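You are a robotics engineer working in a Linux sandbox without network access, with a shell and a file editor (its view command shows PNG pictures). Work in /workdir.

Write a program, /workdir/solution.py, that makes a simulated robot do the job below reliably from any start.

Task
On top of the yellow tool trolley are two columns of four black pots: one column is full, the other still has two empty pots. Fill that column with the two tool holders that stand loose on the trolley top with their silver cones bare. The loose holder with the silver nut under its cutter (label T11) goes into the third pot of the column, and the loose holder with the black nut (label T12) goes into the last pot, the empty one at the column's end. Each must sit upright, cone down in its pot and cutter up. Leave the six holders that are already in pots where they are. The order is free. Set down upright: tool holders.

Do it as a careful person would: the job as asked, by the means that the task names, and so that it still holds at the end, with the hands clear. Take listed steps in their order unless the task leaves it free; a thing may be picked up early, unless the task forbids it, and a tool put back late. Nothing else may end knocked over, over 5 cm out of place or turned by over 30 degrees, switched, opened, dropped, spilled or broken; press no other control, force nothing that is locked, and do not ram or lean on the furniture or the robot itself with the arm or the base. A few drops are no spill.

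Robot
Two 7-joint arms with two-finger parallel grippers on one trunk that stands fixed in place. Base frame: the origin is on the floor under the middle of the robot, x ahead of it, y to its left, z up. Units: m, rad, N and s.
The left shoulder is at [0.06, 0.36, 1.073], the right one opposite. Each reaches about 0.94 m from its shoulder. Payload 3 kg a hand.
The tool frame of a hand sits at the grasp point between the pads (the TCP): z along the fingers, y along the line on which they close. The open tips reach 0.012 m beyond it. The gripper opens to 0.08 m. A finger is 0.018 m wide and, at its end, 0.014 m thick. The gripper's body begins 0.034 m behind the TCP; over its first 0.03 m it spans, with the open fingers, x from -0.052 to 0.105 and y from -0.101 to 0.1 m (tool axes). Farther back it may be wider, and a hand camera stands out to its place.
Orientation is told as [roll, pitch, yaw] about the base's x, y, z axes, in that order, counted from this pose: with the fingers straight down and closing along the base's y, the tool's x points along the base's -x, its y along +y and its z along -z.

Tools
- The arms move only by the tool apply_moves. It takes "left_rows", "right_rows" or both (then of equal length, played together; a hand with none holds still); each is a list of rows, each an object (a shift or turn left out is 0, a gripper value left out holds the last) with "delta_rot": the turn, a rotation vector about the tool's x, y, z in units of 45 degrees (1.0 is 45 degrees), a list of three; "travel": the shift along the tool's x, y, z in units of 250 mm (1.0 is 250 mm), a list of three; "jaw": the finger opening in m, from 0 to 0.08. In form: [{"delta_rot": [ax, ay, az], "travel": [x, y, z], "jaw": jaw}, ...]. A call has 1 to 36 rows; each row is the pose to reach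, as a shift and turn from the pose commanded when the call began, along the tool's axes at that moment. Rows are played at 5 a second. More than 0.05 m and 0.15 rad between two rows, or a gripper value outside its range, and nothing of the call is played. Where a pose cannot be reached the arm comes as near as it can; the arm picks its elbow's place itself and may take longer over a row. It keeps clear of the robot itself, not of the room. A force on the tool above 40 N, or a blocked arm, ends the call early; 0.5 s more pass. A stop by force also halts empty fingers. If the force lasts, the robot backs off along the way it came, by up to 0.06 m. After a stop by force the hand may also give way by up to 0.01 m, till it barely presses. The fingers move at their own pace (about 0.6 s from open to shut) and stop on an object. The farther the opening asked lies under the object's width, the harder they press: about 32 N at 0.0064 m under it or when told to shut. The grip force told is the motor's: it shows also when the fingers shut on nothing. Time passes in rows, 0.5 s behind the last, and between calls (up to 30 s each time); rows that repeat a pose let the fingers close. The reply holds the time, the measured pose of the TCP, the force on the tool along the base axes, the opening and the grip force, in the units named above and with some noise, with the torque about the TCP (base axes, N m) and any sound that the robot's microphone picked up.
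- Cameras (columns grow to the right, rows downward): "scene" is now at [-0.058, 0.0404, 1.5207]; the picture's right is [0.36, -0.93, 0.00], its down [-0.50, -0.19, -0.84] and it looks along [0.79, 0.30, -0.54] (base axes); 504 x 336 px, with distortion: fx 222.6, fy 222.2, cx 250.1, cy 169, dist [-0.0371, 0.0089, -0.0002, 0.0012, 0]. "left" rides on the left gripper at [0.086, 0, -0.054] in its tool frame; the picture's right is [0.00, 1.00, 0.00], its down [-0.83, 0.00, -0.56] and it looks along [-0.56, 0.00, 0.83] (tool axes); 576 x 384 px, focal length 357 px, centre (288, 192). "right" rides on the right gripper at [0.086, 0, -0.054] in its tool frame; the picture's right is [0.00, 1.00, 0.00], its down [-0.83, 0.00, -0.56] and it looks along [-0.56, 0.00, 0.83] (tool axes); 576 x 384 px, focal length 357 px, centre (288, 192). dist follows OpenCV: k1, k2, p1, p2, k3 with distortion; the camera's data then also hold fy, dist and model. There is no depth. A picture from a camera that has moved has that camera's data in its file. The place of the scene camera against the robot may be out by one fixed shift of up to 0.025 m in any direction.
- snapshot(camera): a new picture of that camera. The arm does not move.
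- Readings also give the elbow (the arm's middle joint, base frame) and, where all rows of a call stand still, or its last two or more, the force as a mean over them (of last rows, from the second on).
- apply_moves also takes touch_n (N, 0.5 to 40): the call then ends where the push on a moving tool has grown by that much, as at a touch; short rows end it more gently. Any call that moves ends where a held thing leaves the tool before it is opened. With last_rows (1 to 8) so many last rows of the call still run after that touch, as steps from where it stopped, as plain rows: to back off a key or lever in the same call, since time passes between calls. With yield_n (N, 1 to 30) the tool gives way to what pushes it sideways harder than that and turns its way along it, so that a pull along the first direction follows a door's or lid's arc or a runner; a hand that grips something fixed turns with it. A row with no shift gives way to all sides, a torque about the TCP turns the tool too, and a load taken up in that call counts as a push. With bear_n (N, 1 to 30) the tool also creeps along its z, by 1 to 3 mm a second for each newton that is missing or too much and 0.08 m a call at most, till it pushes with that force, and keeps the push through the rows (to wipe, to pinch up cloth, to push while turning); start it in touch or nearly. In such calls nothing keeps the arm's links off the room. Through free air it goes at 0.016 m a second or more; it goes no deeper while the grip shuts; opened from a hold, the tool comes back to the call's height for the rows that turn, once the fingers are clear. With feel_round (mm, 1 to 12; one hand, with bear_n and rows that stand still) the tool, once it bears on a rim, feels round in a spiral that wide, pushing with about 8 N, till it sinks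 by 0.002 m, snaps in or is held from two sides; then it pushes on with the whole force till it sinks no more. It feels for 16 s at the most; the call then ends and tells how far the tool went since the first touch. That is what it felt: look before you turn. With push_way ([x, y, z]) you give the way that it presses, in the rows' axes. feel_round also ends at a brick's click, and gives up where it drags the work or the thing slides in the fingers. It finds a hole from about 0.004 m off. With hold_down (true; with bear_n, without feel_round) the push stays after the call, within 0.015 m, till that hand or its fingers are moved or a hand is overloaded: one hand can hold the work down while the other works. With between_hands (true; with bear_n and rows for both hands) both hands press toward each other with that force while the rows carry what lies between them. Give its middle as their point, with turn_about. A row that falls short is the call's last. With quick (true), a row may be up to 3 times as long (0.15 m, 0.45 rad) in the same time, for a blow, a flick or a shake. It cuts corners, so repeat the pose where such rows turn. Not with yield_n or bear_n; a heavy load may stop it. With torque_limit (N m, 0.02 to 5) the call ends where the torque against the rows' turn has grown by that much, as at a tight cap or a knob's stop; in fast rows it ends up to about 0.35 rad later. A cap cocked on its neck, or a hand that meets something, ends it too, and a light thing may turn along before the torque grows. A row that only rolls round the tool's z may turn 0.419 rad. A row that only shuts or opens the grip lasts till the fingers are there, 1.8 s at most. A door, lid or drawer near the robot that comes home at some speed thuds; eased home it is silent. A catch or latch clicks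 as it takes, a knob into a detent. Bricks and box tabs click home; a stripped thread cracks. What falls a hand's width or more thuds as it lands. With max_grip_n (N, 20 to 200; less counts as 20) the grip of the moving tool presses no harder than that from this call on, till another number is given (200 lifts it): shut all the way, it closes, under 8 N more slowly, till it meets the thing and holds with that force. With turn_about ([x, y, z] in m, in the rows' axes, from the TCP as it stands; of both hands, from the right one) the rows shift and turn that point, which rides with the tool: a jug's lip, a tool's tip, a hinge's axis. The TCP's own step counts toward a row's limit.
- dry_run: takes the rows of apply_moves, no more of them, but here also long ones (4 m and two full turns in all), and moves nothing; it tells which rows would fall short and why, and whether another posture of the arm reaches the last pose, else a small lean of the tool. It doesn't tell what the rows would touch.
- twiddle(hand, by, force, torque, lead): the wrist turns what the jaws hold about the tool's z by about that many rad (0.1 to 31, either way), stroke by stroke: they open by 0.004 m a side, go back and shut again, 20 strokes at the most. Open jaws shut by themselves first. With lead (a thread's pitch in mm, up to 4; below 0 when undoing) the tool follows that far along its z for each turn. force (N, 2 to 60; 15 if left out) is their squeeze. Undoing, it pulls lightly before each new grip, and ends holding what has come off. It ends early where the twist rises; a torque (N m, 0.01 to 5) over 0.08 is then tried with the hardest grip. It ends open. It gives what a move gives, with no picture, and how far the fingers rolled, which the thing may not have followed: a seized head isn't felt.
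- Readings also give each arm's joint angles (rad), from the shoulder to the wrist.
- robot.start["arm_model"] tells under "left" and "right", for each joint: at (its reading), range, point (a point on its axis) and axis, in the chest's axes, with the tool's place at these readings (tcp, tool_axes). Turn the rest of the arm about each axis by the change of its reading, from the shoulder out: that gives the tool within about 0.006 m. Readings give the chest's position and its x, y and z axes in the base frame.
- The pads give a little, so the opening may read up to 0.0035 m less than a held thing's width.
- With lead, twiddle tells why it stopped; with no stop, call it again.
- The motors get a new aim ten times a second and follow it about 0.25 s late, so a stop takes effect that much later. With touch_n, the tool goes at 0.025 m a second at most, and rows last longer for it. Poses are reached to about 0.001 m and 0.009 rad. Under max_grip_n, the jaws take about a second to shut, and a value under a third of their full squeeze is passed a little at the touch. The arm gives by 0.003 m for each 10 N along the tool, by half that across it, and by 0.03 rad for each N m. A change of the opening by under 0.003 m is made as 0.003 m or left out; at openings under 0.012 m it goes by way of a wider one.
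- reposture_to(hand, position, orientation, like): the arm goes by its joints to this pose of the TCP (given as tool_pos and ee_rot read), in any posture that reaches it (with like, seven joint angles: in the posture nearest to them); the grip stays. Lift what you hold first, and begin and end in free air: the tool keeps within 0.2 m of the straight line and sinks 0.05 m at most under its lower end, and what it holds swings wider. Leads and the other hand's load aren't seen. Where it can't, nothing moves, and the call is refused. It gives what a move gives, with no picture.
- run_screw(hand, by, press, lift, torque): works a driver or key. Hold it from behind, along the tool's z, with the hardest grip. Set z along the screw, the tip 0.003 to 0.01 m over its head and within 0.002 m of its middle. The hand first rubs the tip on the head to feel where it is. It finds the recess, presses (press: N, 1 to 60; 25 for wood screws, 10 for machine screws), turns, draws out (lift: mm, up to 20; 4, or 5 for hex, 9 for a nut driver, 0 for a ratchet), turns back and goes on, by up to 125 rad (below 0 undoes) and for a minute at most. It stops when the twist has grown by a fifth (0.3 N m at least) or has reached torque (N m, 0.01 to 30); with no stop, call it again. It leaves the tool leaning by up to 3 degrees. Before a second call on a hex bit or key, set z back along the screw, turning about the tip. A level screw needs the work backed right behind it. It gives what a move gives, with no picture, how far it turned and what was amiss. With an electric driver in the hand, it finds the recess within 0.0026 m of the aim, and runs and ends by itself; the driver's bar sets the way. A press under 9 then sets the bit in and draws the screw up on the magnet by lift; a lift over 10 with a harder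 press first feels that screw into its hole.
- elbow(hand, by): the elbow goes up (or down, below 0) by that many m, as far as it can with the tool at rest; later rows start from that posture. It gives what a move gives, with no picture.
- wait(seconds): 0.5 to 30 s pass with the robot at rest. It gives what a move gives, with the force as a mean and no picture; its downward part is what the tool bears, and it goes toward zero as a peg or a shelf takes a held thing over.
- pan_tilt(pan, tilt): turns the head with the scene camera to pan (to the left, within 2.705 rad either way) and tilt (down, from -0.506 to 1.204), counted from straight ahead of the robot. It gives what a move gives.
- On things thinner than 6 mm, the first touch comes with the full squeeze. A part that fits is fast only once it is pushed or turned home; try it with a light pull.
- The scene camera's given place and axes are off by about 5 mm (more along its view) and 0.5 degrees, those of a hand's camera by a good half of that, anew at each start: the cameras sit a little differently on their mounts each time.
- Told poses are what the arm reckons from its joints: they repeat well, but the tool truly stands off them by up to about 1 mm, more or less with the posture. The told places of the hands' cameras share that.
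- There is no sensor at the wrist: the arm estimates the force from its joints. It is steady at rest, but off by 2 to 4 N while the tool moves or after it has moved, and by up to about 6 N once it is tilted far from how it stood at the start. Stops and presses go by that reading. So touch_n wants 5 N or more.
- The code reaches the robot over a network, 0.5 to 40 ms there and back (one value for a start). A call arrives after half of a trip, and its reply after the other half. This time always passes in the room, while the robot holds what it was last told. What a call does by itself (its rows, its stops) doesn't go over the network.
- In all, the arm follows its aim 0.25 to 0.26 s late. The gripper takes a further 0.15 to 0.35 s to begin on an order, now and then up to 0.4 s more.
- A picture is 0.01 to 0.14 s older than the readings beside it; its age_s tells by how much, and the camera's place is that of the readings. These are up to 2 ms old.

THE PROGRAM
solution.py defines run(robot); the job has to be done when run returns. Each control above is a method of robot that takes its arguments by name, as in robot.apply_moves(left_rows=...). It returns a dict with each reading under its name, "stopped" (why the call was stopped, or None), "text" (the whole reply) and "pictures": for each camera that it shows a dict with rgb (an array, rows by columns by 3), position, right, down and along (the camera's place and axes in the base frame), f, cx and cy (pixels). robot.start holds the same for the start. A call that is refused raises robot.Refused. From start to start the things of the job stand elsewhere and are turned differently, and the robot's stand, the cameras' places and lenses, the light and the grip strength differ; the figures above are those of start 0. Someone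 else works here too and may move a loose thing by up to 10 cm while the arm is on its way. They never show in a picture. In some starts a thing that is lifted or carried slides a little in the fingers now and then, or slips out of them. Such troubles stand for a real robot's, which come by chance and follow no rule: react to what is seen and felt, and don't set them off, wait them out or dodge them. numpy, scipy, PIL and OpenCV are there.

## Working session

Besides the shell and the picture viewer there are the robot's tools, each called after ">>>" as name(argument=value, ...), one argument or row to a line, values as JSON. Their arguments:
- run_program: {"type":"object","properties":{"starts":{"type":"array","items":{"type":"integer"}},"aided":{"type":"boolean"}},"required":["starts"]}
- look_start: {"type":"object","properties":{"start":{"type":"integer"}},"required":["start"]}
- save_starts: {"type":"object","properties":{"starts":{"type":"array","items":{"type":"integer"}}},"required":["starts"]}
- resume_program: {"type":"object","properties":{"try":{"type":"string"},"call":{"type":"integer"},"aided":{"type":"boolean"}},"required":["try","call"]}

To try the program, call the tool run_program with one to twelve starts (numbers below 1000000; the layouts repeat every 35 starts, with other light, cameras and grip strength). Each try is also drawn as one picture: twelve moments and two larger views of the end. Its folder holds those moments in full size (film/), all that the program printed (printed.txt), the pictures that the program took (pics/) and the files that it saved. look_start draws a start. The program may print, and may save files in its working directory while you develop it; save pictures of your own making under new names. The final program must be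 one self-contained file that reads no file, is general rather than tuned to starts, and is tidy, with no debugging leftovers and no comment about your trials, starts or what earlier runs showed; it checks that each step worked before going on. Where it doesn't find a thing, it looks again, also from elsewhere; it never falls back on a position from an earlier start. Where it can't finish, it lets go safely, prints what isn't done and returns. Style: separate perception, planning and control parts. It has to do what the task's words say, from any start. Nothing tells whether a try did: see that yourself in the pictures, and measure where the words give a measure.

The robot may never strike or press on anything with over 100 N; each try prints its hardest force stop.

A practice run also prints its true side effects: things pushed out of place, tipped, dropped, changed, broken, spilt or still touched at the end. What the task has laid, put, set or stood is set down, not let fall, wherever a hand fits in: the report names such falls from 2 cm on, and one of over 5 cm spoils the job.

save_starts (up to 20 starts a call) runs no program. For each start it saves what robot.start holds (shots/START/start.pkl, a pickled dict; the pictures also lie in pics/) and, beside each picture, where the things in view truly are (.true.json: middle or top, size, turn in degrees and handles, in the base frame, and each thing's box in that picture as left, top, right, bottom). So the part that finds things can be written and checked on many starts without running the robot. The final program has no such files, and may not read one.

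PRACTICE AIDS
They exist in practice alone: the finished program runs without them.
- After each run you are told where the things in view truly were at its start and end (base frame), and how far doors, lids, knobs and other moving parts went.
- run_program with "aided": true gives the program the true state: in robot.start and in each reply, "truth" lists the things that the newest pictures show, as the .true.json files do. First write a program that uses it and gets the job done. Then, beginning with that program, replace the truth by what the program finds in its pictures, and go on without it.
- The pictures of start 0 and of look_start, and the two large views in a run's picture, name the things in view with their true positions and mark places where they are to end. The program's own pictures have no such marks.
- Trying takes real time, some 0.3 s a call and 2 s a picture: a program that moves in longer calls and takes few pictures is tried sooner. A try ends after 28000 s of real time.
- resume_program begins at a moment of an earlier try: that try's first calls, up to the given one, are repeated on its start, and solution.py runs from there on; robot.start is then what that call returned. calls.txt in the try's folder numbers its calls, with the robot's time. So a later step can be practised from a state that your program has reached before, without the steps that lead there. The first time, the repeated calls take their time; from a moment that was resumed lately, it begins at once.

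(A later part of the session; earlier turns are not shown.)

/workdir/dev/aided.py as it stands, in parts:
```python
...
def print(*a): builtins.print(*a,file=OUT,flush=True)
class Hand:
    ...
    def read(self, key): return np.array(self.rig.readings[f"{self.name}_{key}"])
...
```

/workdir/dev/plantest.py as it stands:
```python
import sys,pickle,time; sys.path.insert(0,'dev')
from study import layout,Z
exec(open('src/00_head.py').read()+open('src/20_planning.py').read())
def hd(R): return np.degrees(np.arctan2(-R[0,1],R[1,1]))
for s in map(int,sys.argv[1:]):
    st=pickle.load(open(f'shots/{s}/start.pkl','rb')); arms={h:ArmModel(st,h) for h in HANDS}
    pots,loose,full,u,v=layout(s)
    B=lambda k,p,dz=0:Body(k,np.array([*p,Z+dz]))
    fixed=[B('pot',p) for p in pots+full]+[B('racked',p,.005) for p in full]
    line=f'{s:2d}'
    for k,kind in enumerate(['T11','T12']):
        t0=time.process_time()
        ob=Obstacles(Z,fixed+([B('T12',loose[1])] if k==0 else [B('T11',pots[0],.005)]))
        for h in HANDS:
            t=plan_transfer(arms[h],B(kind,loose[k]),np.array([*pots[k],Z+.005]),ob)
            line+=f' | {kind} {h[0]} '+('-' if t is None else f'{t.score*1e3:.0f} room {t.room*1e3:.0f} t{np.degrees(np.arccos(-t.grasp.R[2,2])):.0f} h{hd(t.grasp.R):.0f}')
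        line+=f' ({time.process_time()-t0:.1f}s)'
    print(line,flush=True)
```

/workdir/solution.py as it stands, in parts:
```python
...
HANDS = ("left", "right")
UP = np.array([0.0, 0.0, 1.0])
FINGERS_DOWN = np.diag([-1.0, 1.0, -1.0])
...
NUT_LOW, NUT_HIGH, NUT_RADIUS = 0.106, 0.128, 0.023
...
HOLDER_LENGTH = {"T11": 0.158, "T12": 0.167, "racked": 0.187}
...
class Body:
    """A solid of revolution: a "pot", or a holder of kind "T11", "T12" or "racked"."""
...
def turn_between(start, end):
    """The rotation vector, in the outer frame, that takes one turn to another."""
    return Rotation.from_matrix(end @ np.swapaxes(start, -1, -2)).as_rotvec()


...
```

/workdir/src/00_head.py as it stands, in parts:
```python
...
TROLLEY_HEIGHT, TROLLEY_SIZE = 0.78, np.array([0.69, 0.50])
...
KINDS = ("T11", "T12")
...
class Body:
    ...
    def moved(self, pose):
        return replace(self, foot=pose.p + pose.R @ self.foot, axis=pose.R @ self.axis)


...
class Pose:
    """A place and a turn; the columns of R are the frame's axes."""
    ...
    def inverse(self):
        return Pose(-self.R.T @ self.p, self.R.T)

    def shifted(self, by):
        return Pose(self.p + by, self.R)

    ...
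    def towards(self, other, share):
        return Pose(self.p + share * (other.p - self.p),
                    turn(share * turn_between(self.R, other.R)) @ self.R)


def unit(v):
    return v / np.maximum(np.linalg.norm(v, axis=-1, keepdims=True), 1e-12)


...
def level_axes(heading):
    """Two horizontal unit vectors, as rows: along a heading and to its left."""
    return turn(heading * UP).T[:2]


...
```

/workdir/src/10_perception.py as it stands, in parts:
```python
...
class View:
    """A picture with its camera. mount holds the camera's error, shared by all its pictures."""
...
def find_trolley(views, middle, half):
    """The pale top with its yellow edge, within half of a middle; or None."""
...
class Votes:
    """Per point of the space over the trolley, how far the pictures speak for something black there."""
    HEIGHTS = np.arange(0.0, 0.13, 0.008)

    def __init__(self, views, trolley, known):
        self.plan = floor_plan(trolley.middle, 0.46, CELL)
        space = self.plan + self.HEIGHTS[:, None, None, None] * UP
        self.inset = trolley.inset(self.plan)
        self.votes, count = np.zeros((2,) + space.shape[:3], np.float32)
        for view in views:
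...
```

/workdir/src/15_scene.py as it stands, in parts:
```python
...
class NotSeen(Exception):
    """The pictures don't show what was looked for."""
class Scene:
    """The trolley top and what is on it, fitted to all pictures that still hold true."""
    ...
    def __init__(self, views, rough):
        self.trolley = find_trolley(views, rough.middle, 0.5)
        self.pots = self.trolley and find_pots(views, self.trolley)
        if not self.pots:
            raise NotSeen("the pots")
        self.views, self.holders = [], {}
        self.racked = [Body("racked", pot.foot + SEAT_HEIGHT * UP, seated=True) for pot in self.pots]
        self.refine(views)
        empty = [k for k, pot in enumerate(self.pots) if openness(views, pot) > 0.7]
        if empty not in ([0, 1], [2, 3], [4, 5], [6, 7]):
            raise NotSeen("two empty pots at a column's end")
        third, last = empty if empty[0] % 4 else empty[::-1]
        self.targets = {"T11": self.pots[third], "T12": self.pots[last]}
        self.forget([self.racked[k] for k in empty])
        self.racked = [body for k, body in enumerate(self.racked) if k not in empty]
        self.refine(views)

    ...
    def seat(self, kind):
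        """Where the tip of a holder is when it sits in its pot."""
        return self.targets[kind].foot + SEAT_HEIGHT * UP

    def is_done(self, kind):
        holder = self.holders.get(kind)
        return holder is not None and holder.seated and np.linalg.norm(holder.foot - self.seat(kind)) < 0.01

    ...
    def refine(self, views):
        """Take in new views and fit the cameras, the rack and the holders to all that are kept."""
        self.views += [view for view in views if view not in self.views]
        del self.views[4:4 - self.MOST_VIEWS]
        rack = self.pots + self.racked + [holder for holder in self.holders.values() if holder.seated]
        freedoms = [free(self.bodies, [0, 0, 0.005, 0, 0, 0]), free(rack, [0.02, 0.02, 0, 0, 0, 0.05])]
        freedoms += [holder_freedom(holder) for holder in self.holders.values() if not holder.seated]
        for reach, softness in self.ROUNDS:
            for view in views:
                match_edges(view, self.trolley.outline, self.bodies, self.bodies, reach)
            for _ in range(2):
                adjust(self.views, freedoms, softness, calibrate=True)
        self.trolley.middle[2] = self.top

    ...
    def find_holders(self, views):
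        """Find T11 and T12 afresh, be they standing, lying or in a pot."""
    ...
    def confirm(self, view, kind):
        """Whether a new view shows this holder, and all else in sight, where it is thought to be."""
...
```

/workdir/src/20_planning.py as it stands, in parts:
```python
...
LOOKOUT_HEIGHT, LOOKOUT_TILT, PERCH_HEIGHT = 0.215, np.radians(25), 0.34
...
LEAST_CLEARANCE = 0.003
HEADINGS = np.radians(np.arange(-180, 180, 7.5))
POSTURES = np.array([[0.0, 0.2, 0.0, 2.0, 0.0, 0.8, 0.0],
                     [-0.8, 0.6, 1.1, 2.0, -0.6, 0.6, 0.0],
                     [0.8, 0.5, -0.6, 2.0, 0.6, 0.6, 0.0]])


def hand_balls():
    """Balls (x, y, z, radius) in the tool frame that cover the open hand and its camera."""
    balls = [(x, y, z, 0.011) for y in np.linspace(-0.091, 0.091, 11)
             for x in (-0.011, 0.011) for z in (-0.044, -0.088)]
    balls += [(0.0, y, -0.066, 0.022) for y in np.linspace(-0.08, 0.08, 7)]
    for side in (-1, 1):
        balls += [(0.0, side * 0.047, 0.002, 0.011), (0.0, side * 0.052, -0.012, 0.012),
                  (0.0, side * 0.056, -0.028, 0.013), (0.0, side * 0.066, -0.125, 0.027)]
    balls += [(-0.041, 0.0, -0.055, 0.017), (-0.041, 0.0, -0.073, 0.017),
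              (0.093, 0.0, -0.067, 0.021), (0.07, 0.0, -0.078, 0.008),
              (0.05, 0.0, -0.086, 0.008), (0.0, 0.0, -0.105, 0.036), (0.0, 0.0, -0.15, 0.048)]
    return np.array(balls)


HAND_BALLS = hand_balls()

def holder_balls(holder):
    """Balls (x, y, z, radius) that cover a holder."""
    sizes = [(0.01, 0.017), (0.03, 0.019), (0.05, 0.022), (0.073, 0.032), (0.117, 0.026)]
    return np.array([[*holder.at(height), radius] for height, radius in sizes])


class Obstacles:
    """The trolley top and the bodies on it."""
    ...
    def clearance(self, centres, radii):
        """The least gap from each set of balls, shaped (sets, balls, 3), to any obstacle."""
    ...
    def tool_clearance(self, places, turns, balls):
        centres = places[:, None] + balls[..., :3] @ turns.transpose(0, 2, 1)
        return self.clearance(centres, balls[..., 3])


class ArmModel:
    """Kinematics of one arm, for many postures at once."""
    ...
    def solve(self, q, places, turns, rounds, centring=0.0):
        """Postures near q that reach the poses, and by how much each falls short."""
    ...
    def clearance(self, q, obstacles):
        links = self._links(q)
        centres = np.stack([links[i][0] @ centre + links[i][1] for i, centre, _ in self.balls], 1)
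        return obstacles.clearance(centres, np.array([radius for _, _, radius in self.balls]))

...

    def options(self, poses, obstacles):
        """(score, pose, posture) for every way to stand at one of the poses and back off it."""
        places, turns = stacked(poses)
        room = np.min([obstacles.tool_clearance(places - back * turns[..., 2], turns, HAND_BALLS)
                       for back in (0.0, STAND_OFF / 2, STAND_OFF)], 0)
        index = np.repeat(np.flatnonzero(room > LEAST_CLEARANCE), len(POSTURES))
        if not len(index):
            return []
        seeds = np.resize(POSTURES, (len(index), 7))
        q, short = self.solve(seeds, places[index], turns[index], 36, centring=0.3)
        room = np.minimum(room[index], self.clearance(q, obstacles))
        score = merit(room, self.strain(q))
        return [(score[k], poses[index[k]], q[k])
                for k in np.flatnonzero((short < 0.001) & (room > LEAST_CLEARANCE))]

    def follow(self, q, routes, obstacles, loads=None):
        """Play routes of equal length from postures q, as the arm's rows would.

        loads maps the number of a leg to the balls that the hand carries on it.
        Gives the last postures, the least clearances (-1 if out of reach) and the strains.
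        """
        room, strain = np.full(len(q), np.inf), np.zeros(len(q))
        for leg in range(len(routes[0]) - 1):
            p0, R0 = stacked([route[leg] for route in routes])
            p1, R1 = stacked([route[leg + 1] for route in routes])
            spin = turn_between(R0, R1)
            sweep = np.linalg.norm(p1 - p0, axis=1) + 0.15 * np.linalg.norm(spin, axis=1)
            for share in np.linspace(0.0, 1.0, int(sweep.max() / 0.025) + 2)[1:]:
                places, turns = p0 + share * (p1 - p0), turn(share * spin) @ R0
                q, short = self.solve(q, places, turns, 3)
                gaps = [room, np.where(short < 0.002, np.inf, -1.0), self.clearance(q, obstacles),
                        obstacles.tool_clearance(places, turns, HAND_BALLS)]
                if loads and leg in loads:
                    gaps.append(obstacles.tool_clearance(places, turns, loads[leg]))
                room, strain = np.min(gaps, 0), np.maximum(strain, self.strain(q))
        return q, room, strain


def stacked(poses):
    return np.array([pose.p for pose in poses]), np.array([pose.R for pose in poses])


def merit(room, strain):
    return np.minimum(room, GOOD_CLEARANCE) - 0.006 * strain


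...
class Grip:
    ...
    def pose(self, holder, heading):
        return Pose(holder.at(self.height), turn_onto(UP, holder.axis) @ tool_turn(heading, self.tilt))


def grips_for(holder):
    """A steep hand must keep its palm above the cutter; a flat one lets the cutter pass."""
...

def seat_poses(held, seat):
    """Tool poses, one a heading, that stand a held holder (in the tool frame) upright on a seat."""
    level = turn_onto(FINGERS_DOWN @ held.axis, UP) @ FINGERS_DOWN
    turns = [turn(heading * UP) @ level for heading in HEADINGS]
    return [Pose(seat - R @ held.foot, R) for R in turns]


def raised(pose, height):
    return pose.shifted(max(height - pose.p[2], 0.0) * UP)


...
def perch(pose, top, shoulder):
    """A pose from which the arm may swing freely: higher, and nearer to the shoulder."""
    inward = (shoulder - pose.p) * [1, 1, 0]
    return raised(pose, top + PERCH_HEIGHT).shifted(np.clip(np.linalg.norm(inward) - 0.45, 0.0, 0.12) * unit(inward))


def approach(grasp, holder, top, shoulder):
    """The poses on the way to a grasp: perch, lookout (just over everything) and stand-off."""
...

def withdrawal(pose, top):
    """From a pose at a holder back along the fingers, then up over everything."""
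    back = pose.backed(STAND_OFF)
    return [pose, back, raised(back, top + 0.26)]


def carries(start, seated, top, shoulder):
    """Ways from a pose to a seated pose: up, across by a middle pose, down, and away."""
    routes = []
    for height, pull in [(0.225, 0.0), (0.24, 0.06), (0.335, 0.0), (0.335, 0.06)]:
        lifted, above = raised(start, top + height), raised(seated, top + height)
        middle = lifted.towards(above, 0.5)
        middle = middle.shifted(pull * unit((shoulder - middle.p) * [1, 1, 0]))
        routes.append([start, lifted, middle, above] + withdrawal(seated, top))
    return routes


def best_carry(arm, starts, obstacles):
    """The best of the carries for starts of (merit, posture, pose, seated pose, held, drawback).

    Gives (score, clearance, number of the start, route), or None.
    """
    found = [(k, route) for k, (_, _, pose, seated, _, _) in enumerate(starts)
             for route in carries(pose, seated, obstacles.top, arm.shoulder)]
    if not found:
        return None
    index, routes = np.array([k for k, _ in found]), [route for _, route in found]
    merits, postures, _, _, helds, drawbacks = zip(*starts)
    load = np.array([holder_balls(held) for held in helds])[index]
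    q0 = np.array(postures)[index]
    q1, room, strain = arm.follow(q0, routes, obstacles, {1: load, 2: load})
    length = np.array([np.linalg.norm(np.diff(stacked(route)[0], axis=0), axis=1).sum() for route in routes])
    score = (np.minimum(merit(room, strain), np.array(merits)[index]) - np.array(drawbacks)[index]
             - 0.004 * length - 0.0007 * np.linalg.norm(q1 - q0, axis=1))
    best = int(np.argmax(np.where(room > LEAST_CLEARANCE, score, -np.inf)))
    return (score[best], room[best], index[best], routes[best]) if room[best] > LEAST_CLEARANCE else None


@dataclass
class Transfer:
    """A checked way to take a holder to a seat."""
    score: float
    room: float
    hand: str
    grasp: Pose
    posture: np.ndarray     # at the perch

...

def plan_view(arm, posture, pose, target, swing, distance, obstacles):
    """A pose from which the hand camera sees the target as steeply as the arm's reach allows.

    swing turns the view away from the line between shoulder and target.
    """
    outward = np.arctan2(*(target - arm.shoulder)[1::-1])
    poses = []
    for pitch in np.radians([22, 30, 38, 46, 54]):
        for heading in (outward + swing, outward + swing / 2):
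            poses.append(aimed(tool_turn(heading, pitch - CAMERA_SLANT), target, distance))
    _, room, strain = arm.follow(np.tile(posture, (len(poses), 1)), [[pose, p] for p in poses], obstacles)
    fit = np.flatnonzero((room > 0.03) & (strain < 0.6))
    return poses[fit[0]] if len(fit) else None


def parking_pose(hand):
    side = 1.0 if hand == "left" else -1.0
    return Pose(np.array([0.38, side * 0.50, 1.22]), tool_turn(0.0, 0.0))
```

```bash
cd /workdir && export OMP_NUM_THREADS=1 && python3 - <<'E'
p='src/20_planning.py'; s=open(p).read()
# search effort
old=s[s.index("HEADINGS = np"):s.index("def hand_balls")]
new='''POSTURES = np.array([[0.0, 0.2, 0.0, 2.0, 0.0, 0.8, 0.0],
                     [-0.8, 0.6, 1.1, 2.0, -0.6, 0.6, 0.0],
                     [0.8, 0.5, -0.6, 2.0, 0.6, 0.6, 0.0],
                     [-1.4, 1.1, 1.5, 1.5, -0.6, 0.6, -1.0],
                     [1.4, 1.1, -1.0, 1.5, 0.6, 0.6, 1.0],
                     [0.0, 0.9, 0.0, 1.2, 0.0, 0.3, 0.0]])


@dataclass
class Search:
    """The headings of the hand that a plan tries, and the postures from which it seeks each."""
    headings: np.ndarray
    postures: np.ndarray


QUICK = Search(np.radians(np.arange(-180, 180, 7.5)), POSTURES[:3])
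THOROUGH = Search(np.radians(np.arange(-180, 180, 2.5)), POSTURES)


'''
s=s.replace(old,new)
old=s[s.index("    def options("):s.index("    def follow(")]
new='''    def options(self, poses, seeds, obstacles):
        """The ways to stand at the poses: the numbers of the poses, the postures and their merits."""
        places, turns = stacked(poses)
        room = obstacles.tool_clearance(places, turns, HAND_BALLS)
        index = np.repeat(np.flatnonzero(room > LEAST_CLEARANCE), len(seeds))
        if not len(index):
            return index, np.zeros((0, 7)), np.zeros(0)
        q, short = self.solve(np.resize(seeds, (len(index), 7)), places[index], turns[index], 36, centring=0.3)
        room = np.minimum(room[index], self.clearance(q, obstacles))
        good = (short < 0.001) & (room > LEAST_CLEARANCE)
        return index[good], q[good], merit(room, self.strain(q))[good]

'''
s=s.replace(old,new)
s=s.replace("def seat_poses(held, seat):","def seat_poses(held, seat, headings):").replace("for heading in HEADINGS]\n    return [Pose(seat","for heading in headings]\n    return [Pose(seat")
old=s[s.index("def withdrawal("):s.index("def plan_view(")]
new='''def carries(start, seated, top, shoulder):
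    """Ways from a pose to a seated pose: up, across by a middle pose, and down."""
    routes = []
    for height, pull in [(0.225, 0.0), (0.24, 0.06), (0.335, 0.0), (0.335, 0.06)]:
        lifted, above = raised(start, top + height), raised(seated, top + height)
        middle = lifted.towards(above, 0.5)
        middle = middle.shifted(pull * unit((shoulder - middle.p) * [1, 1, 0]))
        routes.append([start, lifted, middle, above, seated])
    return routes


@dataclass
class Carry:
    """A way to take a holder from a grasp to a seat."""
    score: float
    posture: np.ndarray     # at the grasp
    held: Body              # the holder in the tool frame
    route: list
    grip: Grip = None
    heading: float = 0.0
    room: float = 0.0


def best_carry(arm, carries, obstacles):
    """The carry that scores best once it is played through, or None."""
    if not carries:
        return None
    load = np.array([holder_balls(carry.held) for carry in carries])
    q0 = np.array([carry.posture for carry in carries])
    q1, room, strain = arm.follow(q0, [carry.route for carry in carries], obstacles, {1: load, 2: load})
    for k, carry in enumerate(carries):
        length = np.linalg.norm(np.diff(stacked(carry.route)[0], axis=0), axis=1).sum()
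        carry.room = room[k]
        carry.score = (min(carry.score, merit(room[k], strain[k])) - (carry.grip.drawback if carry.grip else 0.0)
                       - 0.004 * length - 0.0007 * np.linalg.norm(q1[k] - q0[k]))
    return max((carry for carry in carries if carry.room > LEAST_CLEARANCE), key=score_of, default=None)


def score_of(plan):
    return plan.score if plan else -1.0


def plan_transfer(arm, holder, seat, obstacles, search, count=14):
    """The best way for one arm to take a holder to a seat, or None."""
    found = []
    for grip in grips_for(holder):
        grasps = [grip.pose(holder, heading) for heading in search.headings]
        held = holder.moved(grasps[0].inverse())
        seatings = seat_poses(held, seat, search.headings)
        picks, pick_postures, pick_merits = arm.options(grasps, search.postures, obstacles)
        if not len(picks):
            continue
        places, place_postures, place_merits = arm.options(seatings, search.postures, obstacles)
        if not len(places):
            continue
        ways_out = [approach(grasps[k], holder, obstacles.top, arm.shoulder)[::-1] for k in picks]
        _, room, strain = arm.follow(pick_postures, ways_out, obstacles)
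        pick_merits = np.where(room > LEAST_CLEARANCE, np.minimum(merit(room, strain), pick_merits), -1.0)
        travel = np.linalg.norm(pick_postures[:, None] - place_postures, axis=2)
        promise = np.minimum(pick_merits[:, None], place_merits) - 0.002 * travel
        for _ in range(count):
            i, j = np.unravel_index(np.argmax(promise), promise.shape)
            if promise[i, j] < -0.5:
                break
            found += [Carry(pick_merits[i], pick_postures[i], held, route, grip, search.headings[picks[i]])
                      for route in carries(grasps[picks[i]], seatings[places[j]], obstacles.top, arm.shoulder)]
            promise[i] -= 0.001
            promise[:, j] -= 0.001
            promise[i, j] = -1.0
    return best_carry(arm, found, obstacles)


def plan_carry(arm, posture, pose, held, seat, obstacles, search):
    """The best way from where the arm stands to seat what it holds, or None."""
    seatings = seat_poses(held, seat, search.headings)
    places = np.unique(arm.options(seatings, search.postures, obstacles)[0])
    return best_carry(arm, [Carry(1.0, posture, held, route) for k in places
                            for route in carries(pose, seatings[k], obstacles.top, arm.shoulder)], obstacles)


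'''
s=s.replace(old,new)
open(p,'w').write(s)
s=open('dev/plantest.py').read()
s=s.replace("np.array([*pots[k],Z+.005]),ob)","np.array([*pots[k],Z+.005]),ob,SEARCH)").replace("t.grasp","t.route[0]").replace("def hd(","import os; SEARCH=THOROUGH if os.environ.get('T') else QUICK\ndef hd(")
open('dev/plantest.py','w').write(s)
E
python3 dev/plantest.py 0 4 9 12 16; T=1 python3 dev/plantest.py 4 16; python3 - <<'E'
import pickle,numpy as np
for s in [0,1,2,4]:
    st=pickle.load(open(f'/workdir/shots/{s}/start.pkl','rb')); print(st['left_joint angles'],st['right_joint angles'],st['left_tool_pos'],st['right_tool_pos'])
print(st['arm_model']['left']['range'],st['arm_model']['right']['range'])
E
grep -h "^[0-9.]* move" runs/006_start*/say.txt | awk '$1<7' | cut -c1-250
```

```text
 0 | T11 l 23 room 30 t50 h53 | T11 r - (1.5s) | T12 l 23 room 30 t50 h38 | T12 r 23 room 30 t50 h98 (1.6s)
 4 | T11 l 13 room 19 t43 h7 | T11 r - (1.0s) | T12 l 24 room 30 t50 h38 | T12 r 24 room 30 t50 h112 (1.4s)
 9 | T11 l 16 room 22 t43 h30 | T11 r - (1.3s) | T12 l 24 room 30 t50 h38 | T12 r 24 room 31 t50 h120 (1.4s)
12 | T11 l 20 room 27 t43 h-7 | T11 r - (1.6s) | T12 l 24 room 30 t50 h45 | T12 r 23 room 30 t50 h112 (1.4s)
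16 | T11 l 5 room 11 t50 h30 | T11 r - (0.6s) | T12 l 24 room 30 t50 h38 | T12 r 24 room 30 t50 h105 (1.4s)
 4 | T11 l 13 room 19 t50 h10 | T11 r - (2.6s) | T12 l 24 room 30 t50 h42 | T12 r 24 room 30 t50 h110 (3.5s)
16 | T11 l 6 room 11 t50 h28 | T11 r - (1.7s) | T12 l 24 room 27 t50 h35 | T12 r 24 room 30 t50 h112 (3.4s)
[-0.002, -0.194, -0.002, 2.215, 0.0, 1.117, -0.002] [0.309, 0.012, 0.073, 2.101, -0.002, 1.028, 0.384] [0.5501, 0.3615, 1.0992] [0.5666, -0.1559, 1.0531]
[0.744, 0.182, 0.056, 1.908, -0.012, 1.054, 0.805] [-0.391, -0.34, -0.003, 2.443, 0.0, 1.037, -0.393] [0.4798, -0.0693, 1.0439] [0.4598, -0.5262, 1.0672]
[0.023, -0.513, -0.023, 2.632, -0.014, 1.023, 0.009] [0.555, -0.246, 0.166, 2.334, 0.047, 1.051, 0.693] [0.4357, 0.3609, 1.0524] [0.4076, -0.0493, 1.0731]
[0.031, -0.382, 0.091, 2.644, 0.044, 0.88, 0.089] [0.36, 0.045, 0.082, 2.161, -0.005, 0.935, 0.443] [0.4521, 0.3121, 1.0084] [0.551, -0.1287, 1.0163]
[[-2.86234, 2.86234], [-1.72788, 1.72788], [-2.86234, 2.86234], [0.10472, 3.03687], [-2.86234, 2.86234], [-0.57596, 3.12414], [-3.64774, 2.07694]] [[-2.86234, 2.86234], [-1.72788, 1.72788], [-2.86234, 2.86234], [0.10472, 3.03687], [-2.86234, 2.86234], [-0.57596, 3.12414], [-3.64774, 2.07694]]
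2.4 move left [0.3801 0.4997 1.2193] [ 0.1 -0.3 -0.7] [-0.002 -0.005 -0.   ] None F [ 1.  -0.1  1.2] M [-0.02  0.07  0.16] w 0.0799 0.0 q [-0.133, -0.679, -0.199, 2.306, -0.122, 1.501, -0.279]  []
5.7 move right [ 0.3793 -0.5006  1.2197] [-0.7 -0.6 -0.3] [ 0.004 -0.002  0.002] None F [-0.5 -0.2  1.6] M [-0.05  0.32 -0.07] w 0.0799 0.0 q [0.052, -0.707, -0.328, 2.299, -0.208, 1.524, -0.192]  []
4.3 move left [0.3806 0.5001 1.2201] [0.6 0.1 0.1] [-0.003  0.    -0.002] None F [-0.3  0.2 -0.8] M [-0.09 -0.19 -0.22] w 0.08 0.1 q [0.358, -0.794, -0.518, 2.283, -0.358, 1.581, -0.028]  []
6.3 move right [ 0.3798 -0.5001  1.2197] [-0.2 -0.1 -0.3] [-0.    -0.002 -0.002] None F [ 1.  -0.5  0.9] M [ 0.01  0.05 -0.08] w 0.08 0.1 q [-0.38, -0.661, -0.023, 2.306, -0.012, 1.494, -0.396]  []
2.4 move left [0.3791 0.5006 1.2202] [-0.9  0.6  0.2] [-0.003 -0.004 -0.002] None F [-0.2 -0.5 -0.7] M [ 0.12 -0.06  0.02] w 0.0801 0.1 q [-0.108, -0.681, -0.22, 2.302, -0.134, 1.506, -0.272]  []
4.5 move right [ 0.3797 -0.5001  1.219 ] [-0.3 -0.1 -1. ] [-0.002  0.    -0.001] None F [ 1.2 -0.7 -1.2] M [ 0.29  0.1  -0.18] w 0.0801 0.1 q [-0.49, -0.661, 0.058, 2.307, 0.033, 1.496, -0.447]  []
2.8 move left [0.3799 0.5001 1.22  ] [-0.1  0.1  0. ] [-0.002 -0.002 -0.   ] None F [0.6 0.4 0.5] M [-0.17  0.    0.04] w 0.08 0.1 q [-0.103, -0.681, -0.222, 2.302, -0.136, 1.506, -0.267]  []
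6.1 move right [ 0.3791 -0.4998  1.2203] [-0.9  0.2  0.3] [ 0.003 -0.002  0.001] None F [ 0.3  2.8 -0.4] M [-0.39  0.39 -0.15] w 0.08 0.1 q [0.061, -0.71, -0.332, 2.299, -0.211, 1.525, -0.187]  []
2.2 move left [0.3797 0.5    1.2206] [-0.3  0.   0.6] [-0.003 -0.002 -0.002] None F [ 0.5 -0.3 -1.3] M [ 0.03  0.12 -0.03] w 0.08 0.0 q [-0.086, -0.682, -0.234, 2.3, -0.143, 1.51, -0.26]  []
5.9 move right [ 0.3797 -0.4998  1.2196] [-0.3  0.2 -0.4] [0.004 0.    0.002] None F [ 1.4 -0.2 -0.2] M [ 0.17  0.29 -0.12] w 0.08 0.1 q [0.276, -0.768, -0.469, 2.29, -0.316, 1.562, -0.073]  []
2.8 move left [0.38   0.4999 1.22  ] [ 0.  -0.1  0. ] [-0.002  0.     0.   ] None F [ 0.  -0.4 -1.5] M [ 0.16 -0.19  0.05] w 0.08 0.0 q [-0.106, -0.679, -0.218, 2.3, -0.134, 1.508, -0.267]  []
6.5 move right [ 0.3801 -0.5003  1.2197] [ 0.1 -0.3 -0.3] [ 0.003 -0.002  0.002] None F [0.5 1.9 0. ] M [-0.06 -0.04  0.02] w 0.08 0.0 q [0.082, -0.712, -0.347, 2.297, -0.222, 1.527, -0.178]  []
1.8 move left [0.3798 0.5    1.2197] [-0.2  0.  -0.3] [-0.002  0.    -0.002] None F [-0.9 -0.4 -1.1] M [-0.07 -0.12 -0.05] w 0.08 0.1 q [-0.204, -0.667, -0.148, 2.302, -0.091, 1.501, -0.318]  []
5.5 move right [ 0.3798 -0.5     1.2202] [-0.2  0.   0.2] [0.003 0.    0.002] None F [-0.3  1.2  3.3] M [-0.09  0.06  0.01] w 0.08 0.0 q [0.344, -0.791, -0.51, 2.285, -0.351, 1.58, -0.035]  []
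3.1 move left [0.3797 0.5005 1.2197] [-0.3  0.5 -0.3] [-0.002 -0.001 -0.002] None F [ 1.6 -0.3  1.6] M [-0.08  0.21  0.06] w 0.0799 0.1 q [-0.072, -0.684, -0.244, 2.302, -0.15, 1.51, -0.255]  []
6.1 move right [ 0.3794 -0.5     1.2201] [-0.6  0.   0.1] [ 0.    -0.005  0.   ] None F [1.2 0.8 0.4] M [0.04 0.24 0.05] w 0.0799 0.1 q [-0.08, -0.686, -0.236, 2.304, -0.147, 1.506, -0.257]  []
```

```bash
cd /workdir && export OMP_NUM_THREADS=1 && cat > src/30_control.py <<'E'


# ======================================================================================
# Control
# ======================================================================================

OPEN = 0.08
PARKED_POSTURE = np.array([-0.41, -0.66, 0.0, 2.3, 0.0, 1.5, -0.41])


class Trouble(Exception):
    """A step didn't work."""


class Rig:
    """The robot with its latest readings."""

    def __init__(self, robot):
        self.robot, self.readings = robot, robot.start
        self.hands = [Hand(self, name) for name in HANDS]

    def call(self, control, **arguments):
        self.readings = getattr(self.robot, control)(**arguments)
        return self.readings["stopped"]

    def picture(self, camera):
        return self.robot.snapshot(camera=camera)["pictures"][camera]

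    def look(self, pan, tilt):
        self.call("pan_tilt", pan=pan, tilt=tilt)
        return View(self.picture("scene"), np.zeros(6))


class Hand:
    """One arm with its gripper and camera."""
    MOST_ROWS = 36

    def __init__(self, rig, name):
        self.rig, self.name = rig, name
        self.arm = ArmModel(rig.robot.start, name)
        self.mount = np.zeros(6)

    def read(self, key):
        return np.array(self.rig.readings[f"{self.name}_{key}"])

    @property
    def pose(self):
        return Pose(self.read("tool_pos"), Rotation.from_euler("xyz", self.read("ee_rot")).as_matrix() @ FINGERS_DOWN)

    @property
    def posture(self):
        return self.read("joint angles")

    @property
    def holds_something(self):
        return self.read("grip_force") > 10.0 and self.read("gripper_width") > 0.004

    @property
    def holds_nut(self):
        return self.holds_something and abs(self.read("gripper_width") - 2 * NUT_RADIUS) < 0.004

    def look(self):
        return View(self.rig.picture(self.name), self.mount, float(self.read("gripper_width")))

    def play(self, rows, **options):
        return self.rig.call("apply_moves", **{f"{self.name}_rows": rows}, **options)

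    def move(self, *route, step=0.04, **options):
        """Go straight from pose to pose and settle at the last. Gives the reason for a stop, if any."""
        poses = [self.pose]
        for goal in route:
            last = poses[-1]
            span = max(np.linalg.norm(goal.p - last.p), np.linalg.norm(turn_between(last.R, goal.R)) / 3)
            poses += [last.towards(goal, share) for share in np.linspace(0.0, 1.0, int(span / step) + 2)[1:]]
        poses.append(poses[-1])
        for first in range(1, len(poses), self.MOST_ROWS):
            here = self.pose
            stopped = self.play([{"travel": ((pose.p - here.p) @ here.R / 0.25).tolist(),
                                  "delta_rot": (turn_between(here.R, pose.R) @ here.R / (np.pi / 4)).tolist()}
                                 for pose in poses[first:first + self.MOST_ROWS]], **options)
            if stopped:
                return stopped
        return None

    def reach(self, *route, **options):
        """Like move, but the last pose has to be reached."""
        stopped = self.move(*route, **options)
        if stopped or not self.is_at(route[-1], 0.006):
            raise Trouble(f"the {self.name} hand didn't get where it should: {stopped or 'out of reach'}")

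    def is_at(self, pose, within):
        return (np.linalg.norm(self.pose.p - pose.p) < within
                and np.linalg.norm(turn_between(self.pose.R, pose.R)) < 6 * within)

    def swing(self, pose, posture):
        """Go through free air to a pose, in about this posture."""
        orientation = Rotation.from_matrix(pose.R @ FINGERS_DOWN).as_euler("xyz")
        try:
            stopped = self.rig.call("reposture_to", hand=self.name, position=pose.p.tolist(),
                                    orientation=orientation.tolist(), like=posture.tolist())
        except self.rig.robot.Refused:
            stopped = self.move(pose)
        if stopped:
            raise Trouble(f"the {self.name} arm was stopped: {stopped}")

    def set_jaw(self, opening):
        self.play([{"jaw": opening}, {}, {}])

    def lower(self, pose, push=8.0):
        """Go slowly to a pose, or till something is touched. Gives the height left over the pose."""
        self.move(pose.shifted(-0.005 * UP), step=0.005, touch_n=push)
        return self.pose.p[2] - pose.p[2]

    def park(self, top):
        """Rise over everything and go out of the way."""
        parked = parking_pose(self.name)
        if not self.is_at(parked, 0.02):
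            if self.pose.p[2] < top + PERCH_HEIGHT - 0.01:
                self.move(raised(self.pose, top + 0.26), perch(self.pose, top, self.arm.shoulder))
            self.swing(parked, PARKED_POSTURE)
E
cat > src/40_job.py <<'E'


# ======================================================================================
# The job
# ======================================================================================

MOST_ROUNDS = 14
# Where the hands look from: (swing of the view, distance, offset of its target along the top).
SURVEYS = [[(-0.6, 0.5, 0.0), (0.6, 0.5, 0.0)],
           [(-1.0, 0.55, 0.12), (1.0, 0.55, -0.12)],
           [(-0.3, 0.45, -0.17), (0.3, 0.45, 0.17)]]


class Job:
    def __init__(self, robot):
        self.rig = Rig(robot)
        self.scene = None
        self.trolley = None
        self.undone = list(KINDS)

    @property
    def top(self):
        return self.scene.top if self.scene else TROLLEY_HEIGHT

    def obstacles(self, without=None):
        if not self.scene:
            return Obstacles(TROLLEY_HEIGHT + HOLDER_LENGTH["racked"], [])
        return Obstacles(self.top, [body for body in self.scene.bodies if body is not without])

    def work(self):
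        for hand in self.rig.hands:
            hand.park(self.top)
        self.trolley = self.spot_trolley()
        for _ in range(MOST_ROUNDS):
            self.survey()
            if not self.undone:
                return
            try:
                self.transfer_all()
            except Trouble as trouble:
                print(f"Looking again, since {trouble}.")
        self.survey()

    def spot_trolley(self):
        for pan, tilt in [(0.0, 0.75), (0.4, 0.65), (-0.4, 0.65), (0.0, 0.5)]:
            trolley = find_trolley([self.rig.look(pan, tilt)], np.array([0.8, 0.0, TROLLEY_HEIGHT]), 0.9)
            if trolley:
                return trolley
        raise NotSeen("the trolley")

    def take_views(self, stations):
        trolley = self.scene.trolley if self.scene else self.trolley
        views = []
        for hand in self.rig.hands:
            for swing, distance, offset in stations:
                target = trolley.middle + 0.05 * UP + offset * level_axes(trolley.heading)[0]
                pose = plan_view(hand.arm, hand.posture, hand.pose, target, swing, distance, self.obstacles())
                if pose and not hand.move(pose):
                    views.append(hand.look())
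            hand.park(self.top)
        return views

    def survey(self):
        """Find the pots and both holders, looking from other places if need be."""
        for stations in SURVEYS * 2:
            views = self.take_views(stations)
            try:
                self.scene = self.scene or Scene(views, self.trolley)
            except NotSeen:
                continue
            self.scene.find_holders(views)
            self.undone = [kind for kind in KINDS if not self.scene.is_done(kind)]
            DEBUG and print('survey', len(views), self.scene.holders, [self.scene.seat(k) for k in KINDS])
            if len(self.scene.holders) == len(KINDS):
                return
        if not self.scene or not set(self.undone) & set(self.scene.holders):
            raise NotSeen("the holders" if self.scene else "the pots")

    def transfer_all(self):
        while True:
            todo = [kind for kind in self.scene.holders if not self.scene.is_done(kind)]
            if not todo:
                return
            kind, hand, carry = self.choose(todo)
            try:
                self.transfer(kind, hand, carry)
            finally:
                hand.park(self.top)

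    def choose(self, todo):
        """The holder to take next, the hand and the way."""
        plans = []
        for search in (QUICK, THOROUGH):
            for kind in sorted(todo):
                holder = self.scene.holders[kind]
                plans += [(kind, hand, plan_transfer(hand.arm, holder, self.scene.seat(kind), self.obstacles(holder), search))
                          for hand in self.rig.hands]
                best = max(plans, key=lambda plan: score_of(plan[2]) + 0.02 * (plan[0] == "T11"))
                if score_of(best[2]) > 0.01:
                    return best
        if not best[2]:
            raise Trouble("no way was found to a holder")
        return best

    def transfer(self, kind, hand, carry):
        DEBUG and print('transfer', kind, hand.name, carry.score, carry.room, carry.grip, carry.heading)
        self.close_in(kind, hand, carry)
        holder, seat = self.scene.holders[kind], self.scene.seat(kind)
        held = holder.moved(hand.pose.inverse())
        held = replace(held, foot=held.foot * [1, 0, 1], axis=unit(held.axis * [1, 0, 1]))
        carry = plan_carry(hand.arm, hand.posture, hand.pose, held, seat, self.obstacles(holder), QUICK)
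        if not carry:
            hand.move(raised(hand.pose, self.top + 0.26), step=0.02)
            raise Trouble("no way was found to the pot")
        try:
            self.bring(hand, carry.route)
        finally:
            hand.set_jaw(OPEN)
            hand.move(raised(hand.pose, self.top + 0.26), step=0.02)
        self.scene.holders[kind] = Body(kind, seat, seated=True)

    def close_in(self, kind, hand, carry):
        """Bring the open fingers round a holder's nut, checking at each step that it is still there."""
        def way():
            holder = self.scene.holders[kind]
            return approach(carry.grip.pose(holder, carry.heading), holder, self.top, hand.arm.shoulder)

        obstacles = self.obstacles(self.scene.holders[kind])
        hand.swing(way()[0], hand.arm.follow(carry.posture[None], [way()[::-1]], obstacles)[0][0])
        room = hand.arm.follow(hand.posture[None], [[hand.pose] + way()[1:]], obstacles)[1][0]
        DEBUG and print('room', room, hand.posture, carry.posture)
        if room < LEAST_CLEARANCE / 2:
            raise Trouble("the arm stands badly for the grasp")
        trail = []
        try:
            for leg, options in enumerate([{}, {"step": 0.025}, {"step": 0.015}], 1):
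                trail.append(hand.pose)
                hand.reach(way()[leg], **options)
                if not self.scene.confirm(hand.look(), kind):
                    raise Trouble("a holder isn't where it was")
            if not hand.is_at(way()[-1], 0.001):
                hand.reach(way()[-1])
        except Trouble:
            hand.move(*trail[::-1], step=0.025)
            raise

    def bring(self, hand, route):
        """Grip, lift, carry and seat a holder; if it can't be seated, stand it back where it was."""
        hand.set_jaw(0.0)
        if not hand.holds_nut:
            raise Trouble("the fingers didn't find the nut")
        start, lifted, middle, above, seated = route
        trail = []
        try:
            for leg, step in [([lifted], 0.02), ([middle, above], 0.025), ([seated.shifted(0.095 * UP)], 0.02)]:
                stopped = hand.move(*leg, step=step)
                DEBUG and hand.look()
                if stopped or not hand.holds_nut:
                    raise Trouble("the holder slipped" if not hand.holds_nut else "the carry was stopped")
                trail += leg
            for _ in range(3):
                gap = hand.lower(seated)
                DEBUG and print('gap', gap)
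                if gap < 0.003 or not hand.holds_nut:
                    break
            if gap > 0.03 and hand.holds_something:
                raise Trouble("the holder didn't go into its pot")
        except Trouble:
            if hand.holds_something:
                if trail:
                    hand.move(*trail[::-1], step=0.025)
                hand.lower(start)
            raise


def run(robot):
    job = Job(robot)
    try:
        job.work()
    except NotSeen as what:
        print(f"Stopping: {what} could not be found.")
    except (Trouble, robot.Refused) as trouble:
        print(f"Stopping, since {trouble}.")
    for kind in job.undone:
        print(f"Not done: {kind} is not in its pot.")
    if not job.undone:
        print("Done: T11 and T12 sit in their pots.")
E
cat > dev/wrap.py <<'E'


# ---- development wrapper ----
import builtins, pickle, time, traceback
DEBUG = True
np.set_printoptions(linewidth=220, suppress=True, precision=4, legacy='1.25')
SAY = open('say.txt', 'w')
def print(*a, **k):
    builtins.print(*a, **k, file=SAY, flush=True)
    if a and isinstance(a[0], str) and a[0][:1].isupper(): builtins.print(*a, **k)
class Spy:
    def __init__(self, robot):
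        self.robot, self.start, self.Refused, self.log, self.last, self.n = robot, robot.start, robot.Refused, [], robot.start, 0
    def __getattr__(self, name):
        def call(**k):
            self.n += 1
            try: r = getattr(self.robot, name)(**k)
            except self.robot.Refused as e:
                print('#%d' % self.n, name, 'refused', e); raise
            if name == 'snapshot':
                cam = k['camera']; fr = traceback.extract_stack(limit=6)
                tag = [f.name for f in fr if f.name not in ('call', 'picture', 'look')][-1]
                self.log.append(dict(tag='%s #%d' % (tag, self.n), cam=cam, pic=r['pictures'][cam], truth=r.get('truth'), readings={a: b for a, b in self.last.items() if a not in ('pictures', 'arm_model')}))
                print('#%d' % self.n, 'snap', cam, tag, [(t['centre'], t['size'][2], t['tilt']) for t in r.get('truth') or [] if 'centre' in t and t['size'][2] in (0.158, 0.167)])
            elif 'time_s' in r:
                self.last = r; h = k.get('hand') or ('left' if 'left_rows' in k else 'right'); g = lambda n: r[h + '_' + n]
                print('#%d' % self.n, r['time_s'], name, h, {a: b for a, b in k.items() if a in ('touch_n', 'yield_n', 'max_grip_n')} or '', g('tool_pos'), g('ee_rot'), 'F', g('ft_force'), 'M', g('moment'), 'w', g('gripper_width'), g('grip_force'), 'q', g('joint angles'), r['stopped'] or '', r.get('sound') or '')
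            return r
        return call
plain_run = run
def run(robot):
    spy = Spy(robot)
    try:
        if 'prelude' in globals(): prelude(spy)
        plain_run(spy)
    except Exception:
        print('Crash', traceback.format_exc()); raise
    finally:
        pickle.dump(spy.log, open('log.pkl', 'wb'))
E
cat > dev/build.sh <<'E'
#!/bin/bash
# dev/build.sh            -> final file (DEBUG lines dropped);  dev/build.sh dev [extra.py] -> with logging
cd /workdir
if [ "$1" = dev ]; then cat src/*.py dev/wrap.py $2 > solution.py
else cat src/*.py | grep -v "^ *DEBUG and " > solution.py; fi
python3 -m py_compile solution.py && rm -rf __pycache__ && wc -l solution.py
E
chmod +x dev/build.sh; sed -i '1s/^/\n\n/' src/10_perception.py src/20_planning.py; dev/build.sh dev
```

```text
1402 solution.py
```

>>> run_program(
  starts=[4,3],
  aided=true,
)

```text
start 4: the program ran to its end; ended at 330 s after 156 calls; force stops 0; side effects: holder tipped; picture: runs/007_start4/film.png
truly, at the start (base frame, m): tool holder middle [0.95, 0.173, 0.858], turned -116.0 degrees; tool trolley pot top [0.779, 0.211, 0.784], turned -135.0 degrees; tool holder middle [0.705, 0.053, 0.863], turned 23.0 degrees; tool trolley pot top [0.701, 0.133, 0.784], turned -135.0 degrees; tool holder middle [0.602, 0.232, 0.877], turned -135.0 degrees; tool holder middle [0.68, 0.31, 0.872], turned -135.0 degrees; tool holder middle [0.758, 0.388, 0.868], turned -135.0 degrees; tool holder middle [0.857, 0.289, 0.863], turned -135.0 degrees
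truly, at the end (base frame, m): tool holder middle [1.037, 0.288, 0.811], turned -148.0 degrees; tool trolley pot top [0.779, 0.211, 0.784], turned -135.0 degrees; tool holder middle [0.7, 0.135, 0.868], turned 32.0 degrees; tool trolley pot top [0.701, 0.133, 0.784], turned -135.0 degrees
Looking again, since the holder slipped.
Looking again, since the holder slipped.
Looking again, since no way was found to a holder.
Looking again, since no way was found to a holder.
Stopping: the holders could not be found.
Not done: T11 is not in its pot.

start 3: the program ran to its end; ended at 164 s after 89 calls; force stops 0; side effects: none; picture: runs/007_start3/film.png
truly, at the start (base frame, m): tool holder middle [0.821, 0.282, 0.858], turned 72.0 degrees; tool trolley pot top [0.68, 0.31, 0.784], turned -135.0 degrees; tool holder middle [0.64, 0.057, 0.863], turned 159.0 degrees; tool trolley pot top [0.602, 0.233, 0.784], turned -135.0 degrees; tool holder middle [0.581, 0.409, 0.872], turned -135.0 degrees; tool holder middle [0.503, 0.332, 0.877], turned -135.0 degrees; tool holder middle [0.658, 0.487, 0.868], turned -135.0 degrees; tool holder middle [0.736, 0.565, 0.863], turned -135.0 degrees; tool holder middle [0.757, 0.388, 0.863], turned -135.0 degrees
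truly, at the end (base frame, m): tool holder middle [0.68, 0.311, 0.863], turned 105.0 degrees; tool trolley pot top [0.68, 0.31, 0.784], turned -135.0 degrees; tool holder middle [0.602, 0.232, 0.868], turned -178.0 degrees; tool trolley pot top [0.602, 0.233, 0.784], turned -135.0 degrees; tool holder middle [0.503, 0.332, 0.877], turned -135.0 degrees; tool holder middle [0.581, 0.409, 0.872], turned -135.0 degrees
Looking again, since the holder slipped.
Done: T11 and T12 sit in their pots.
```

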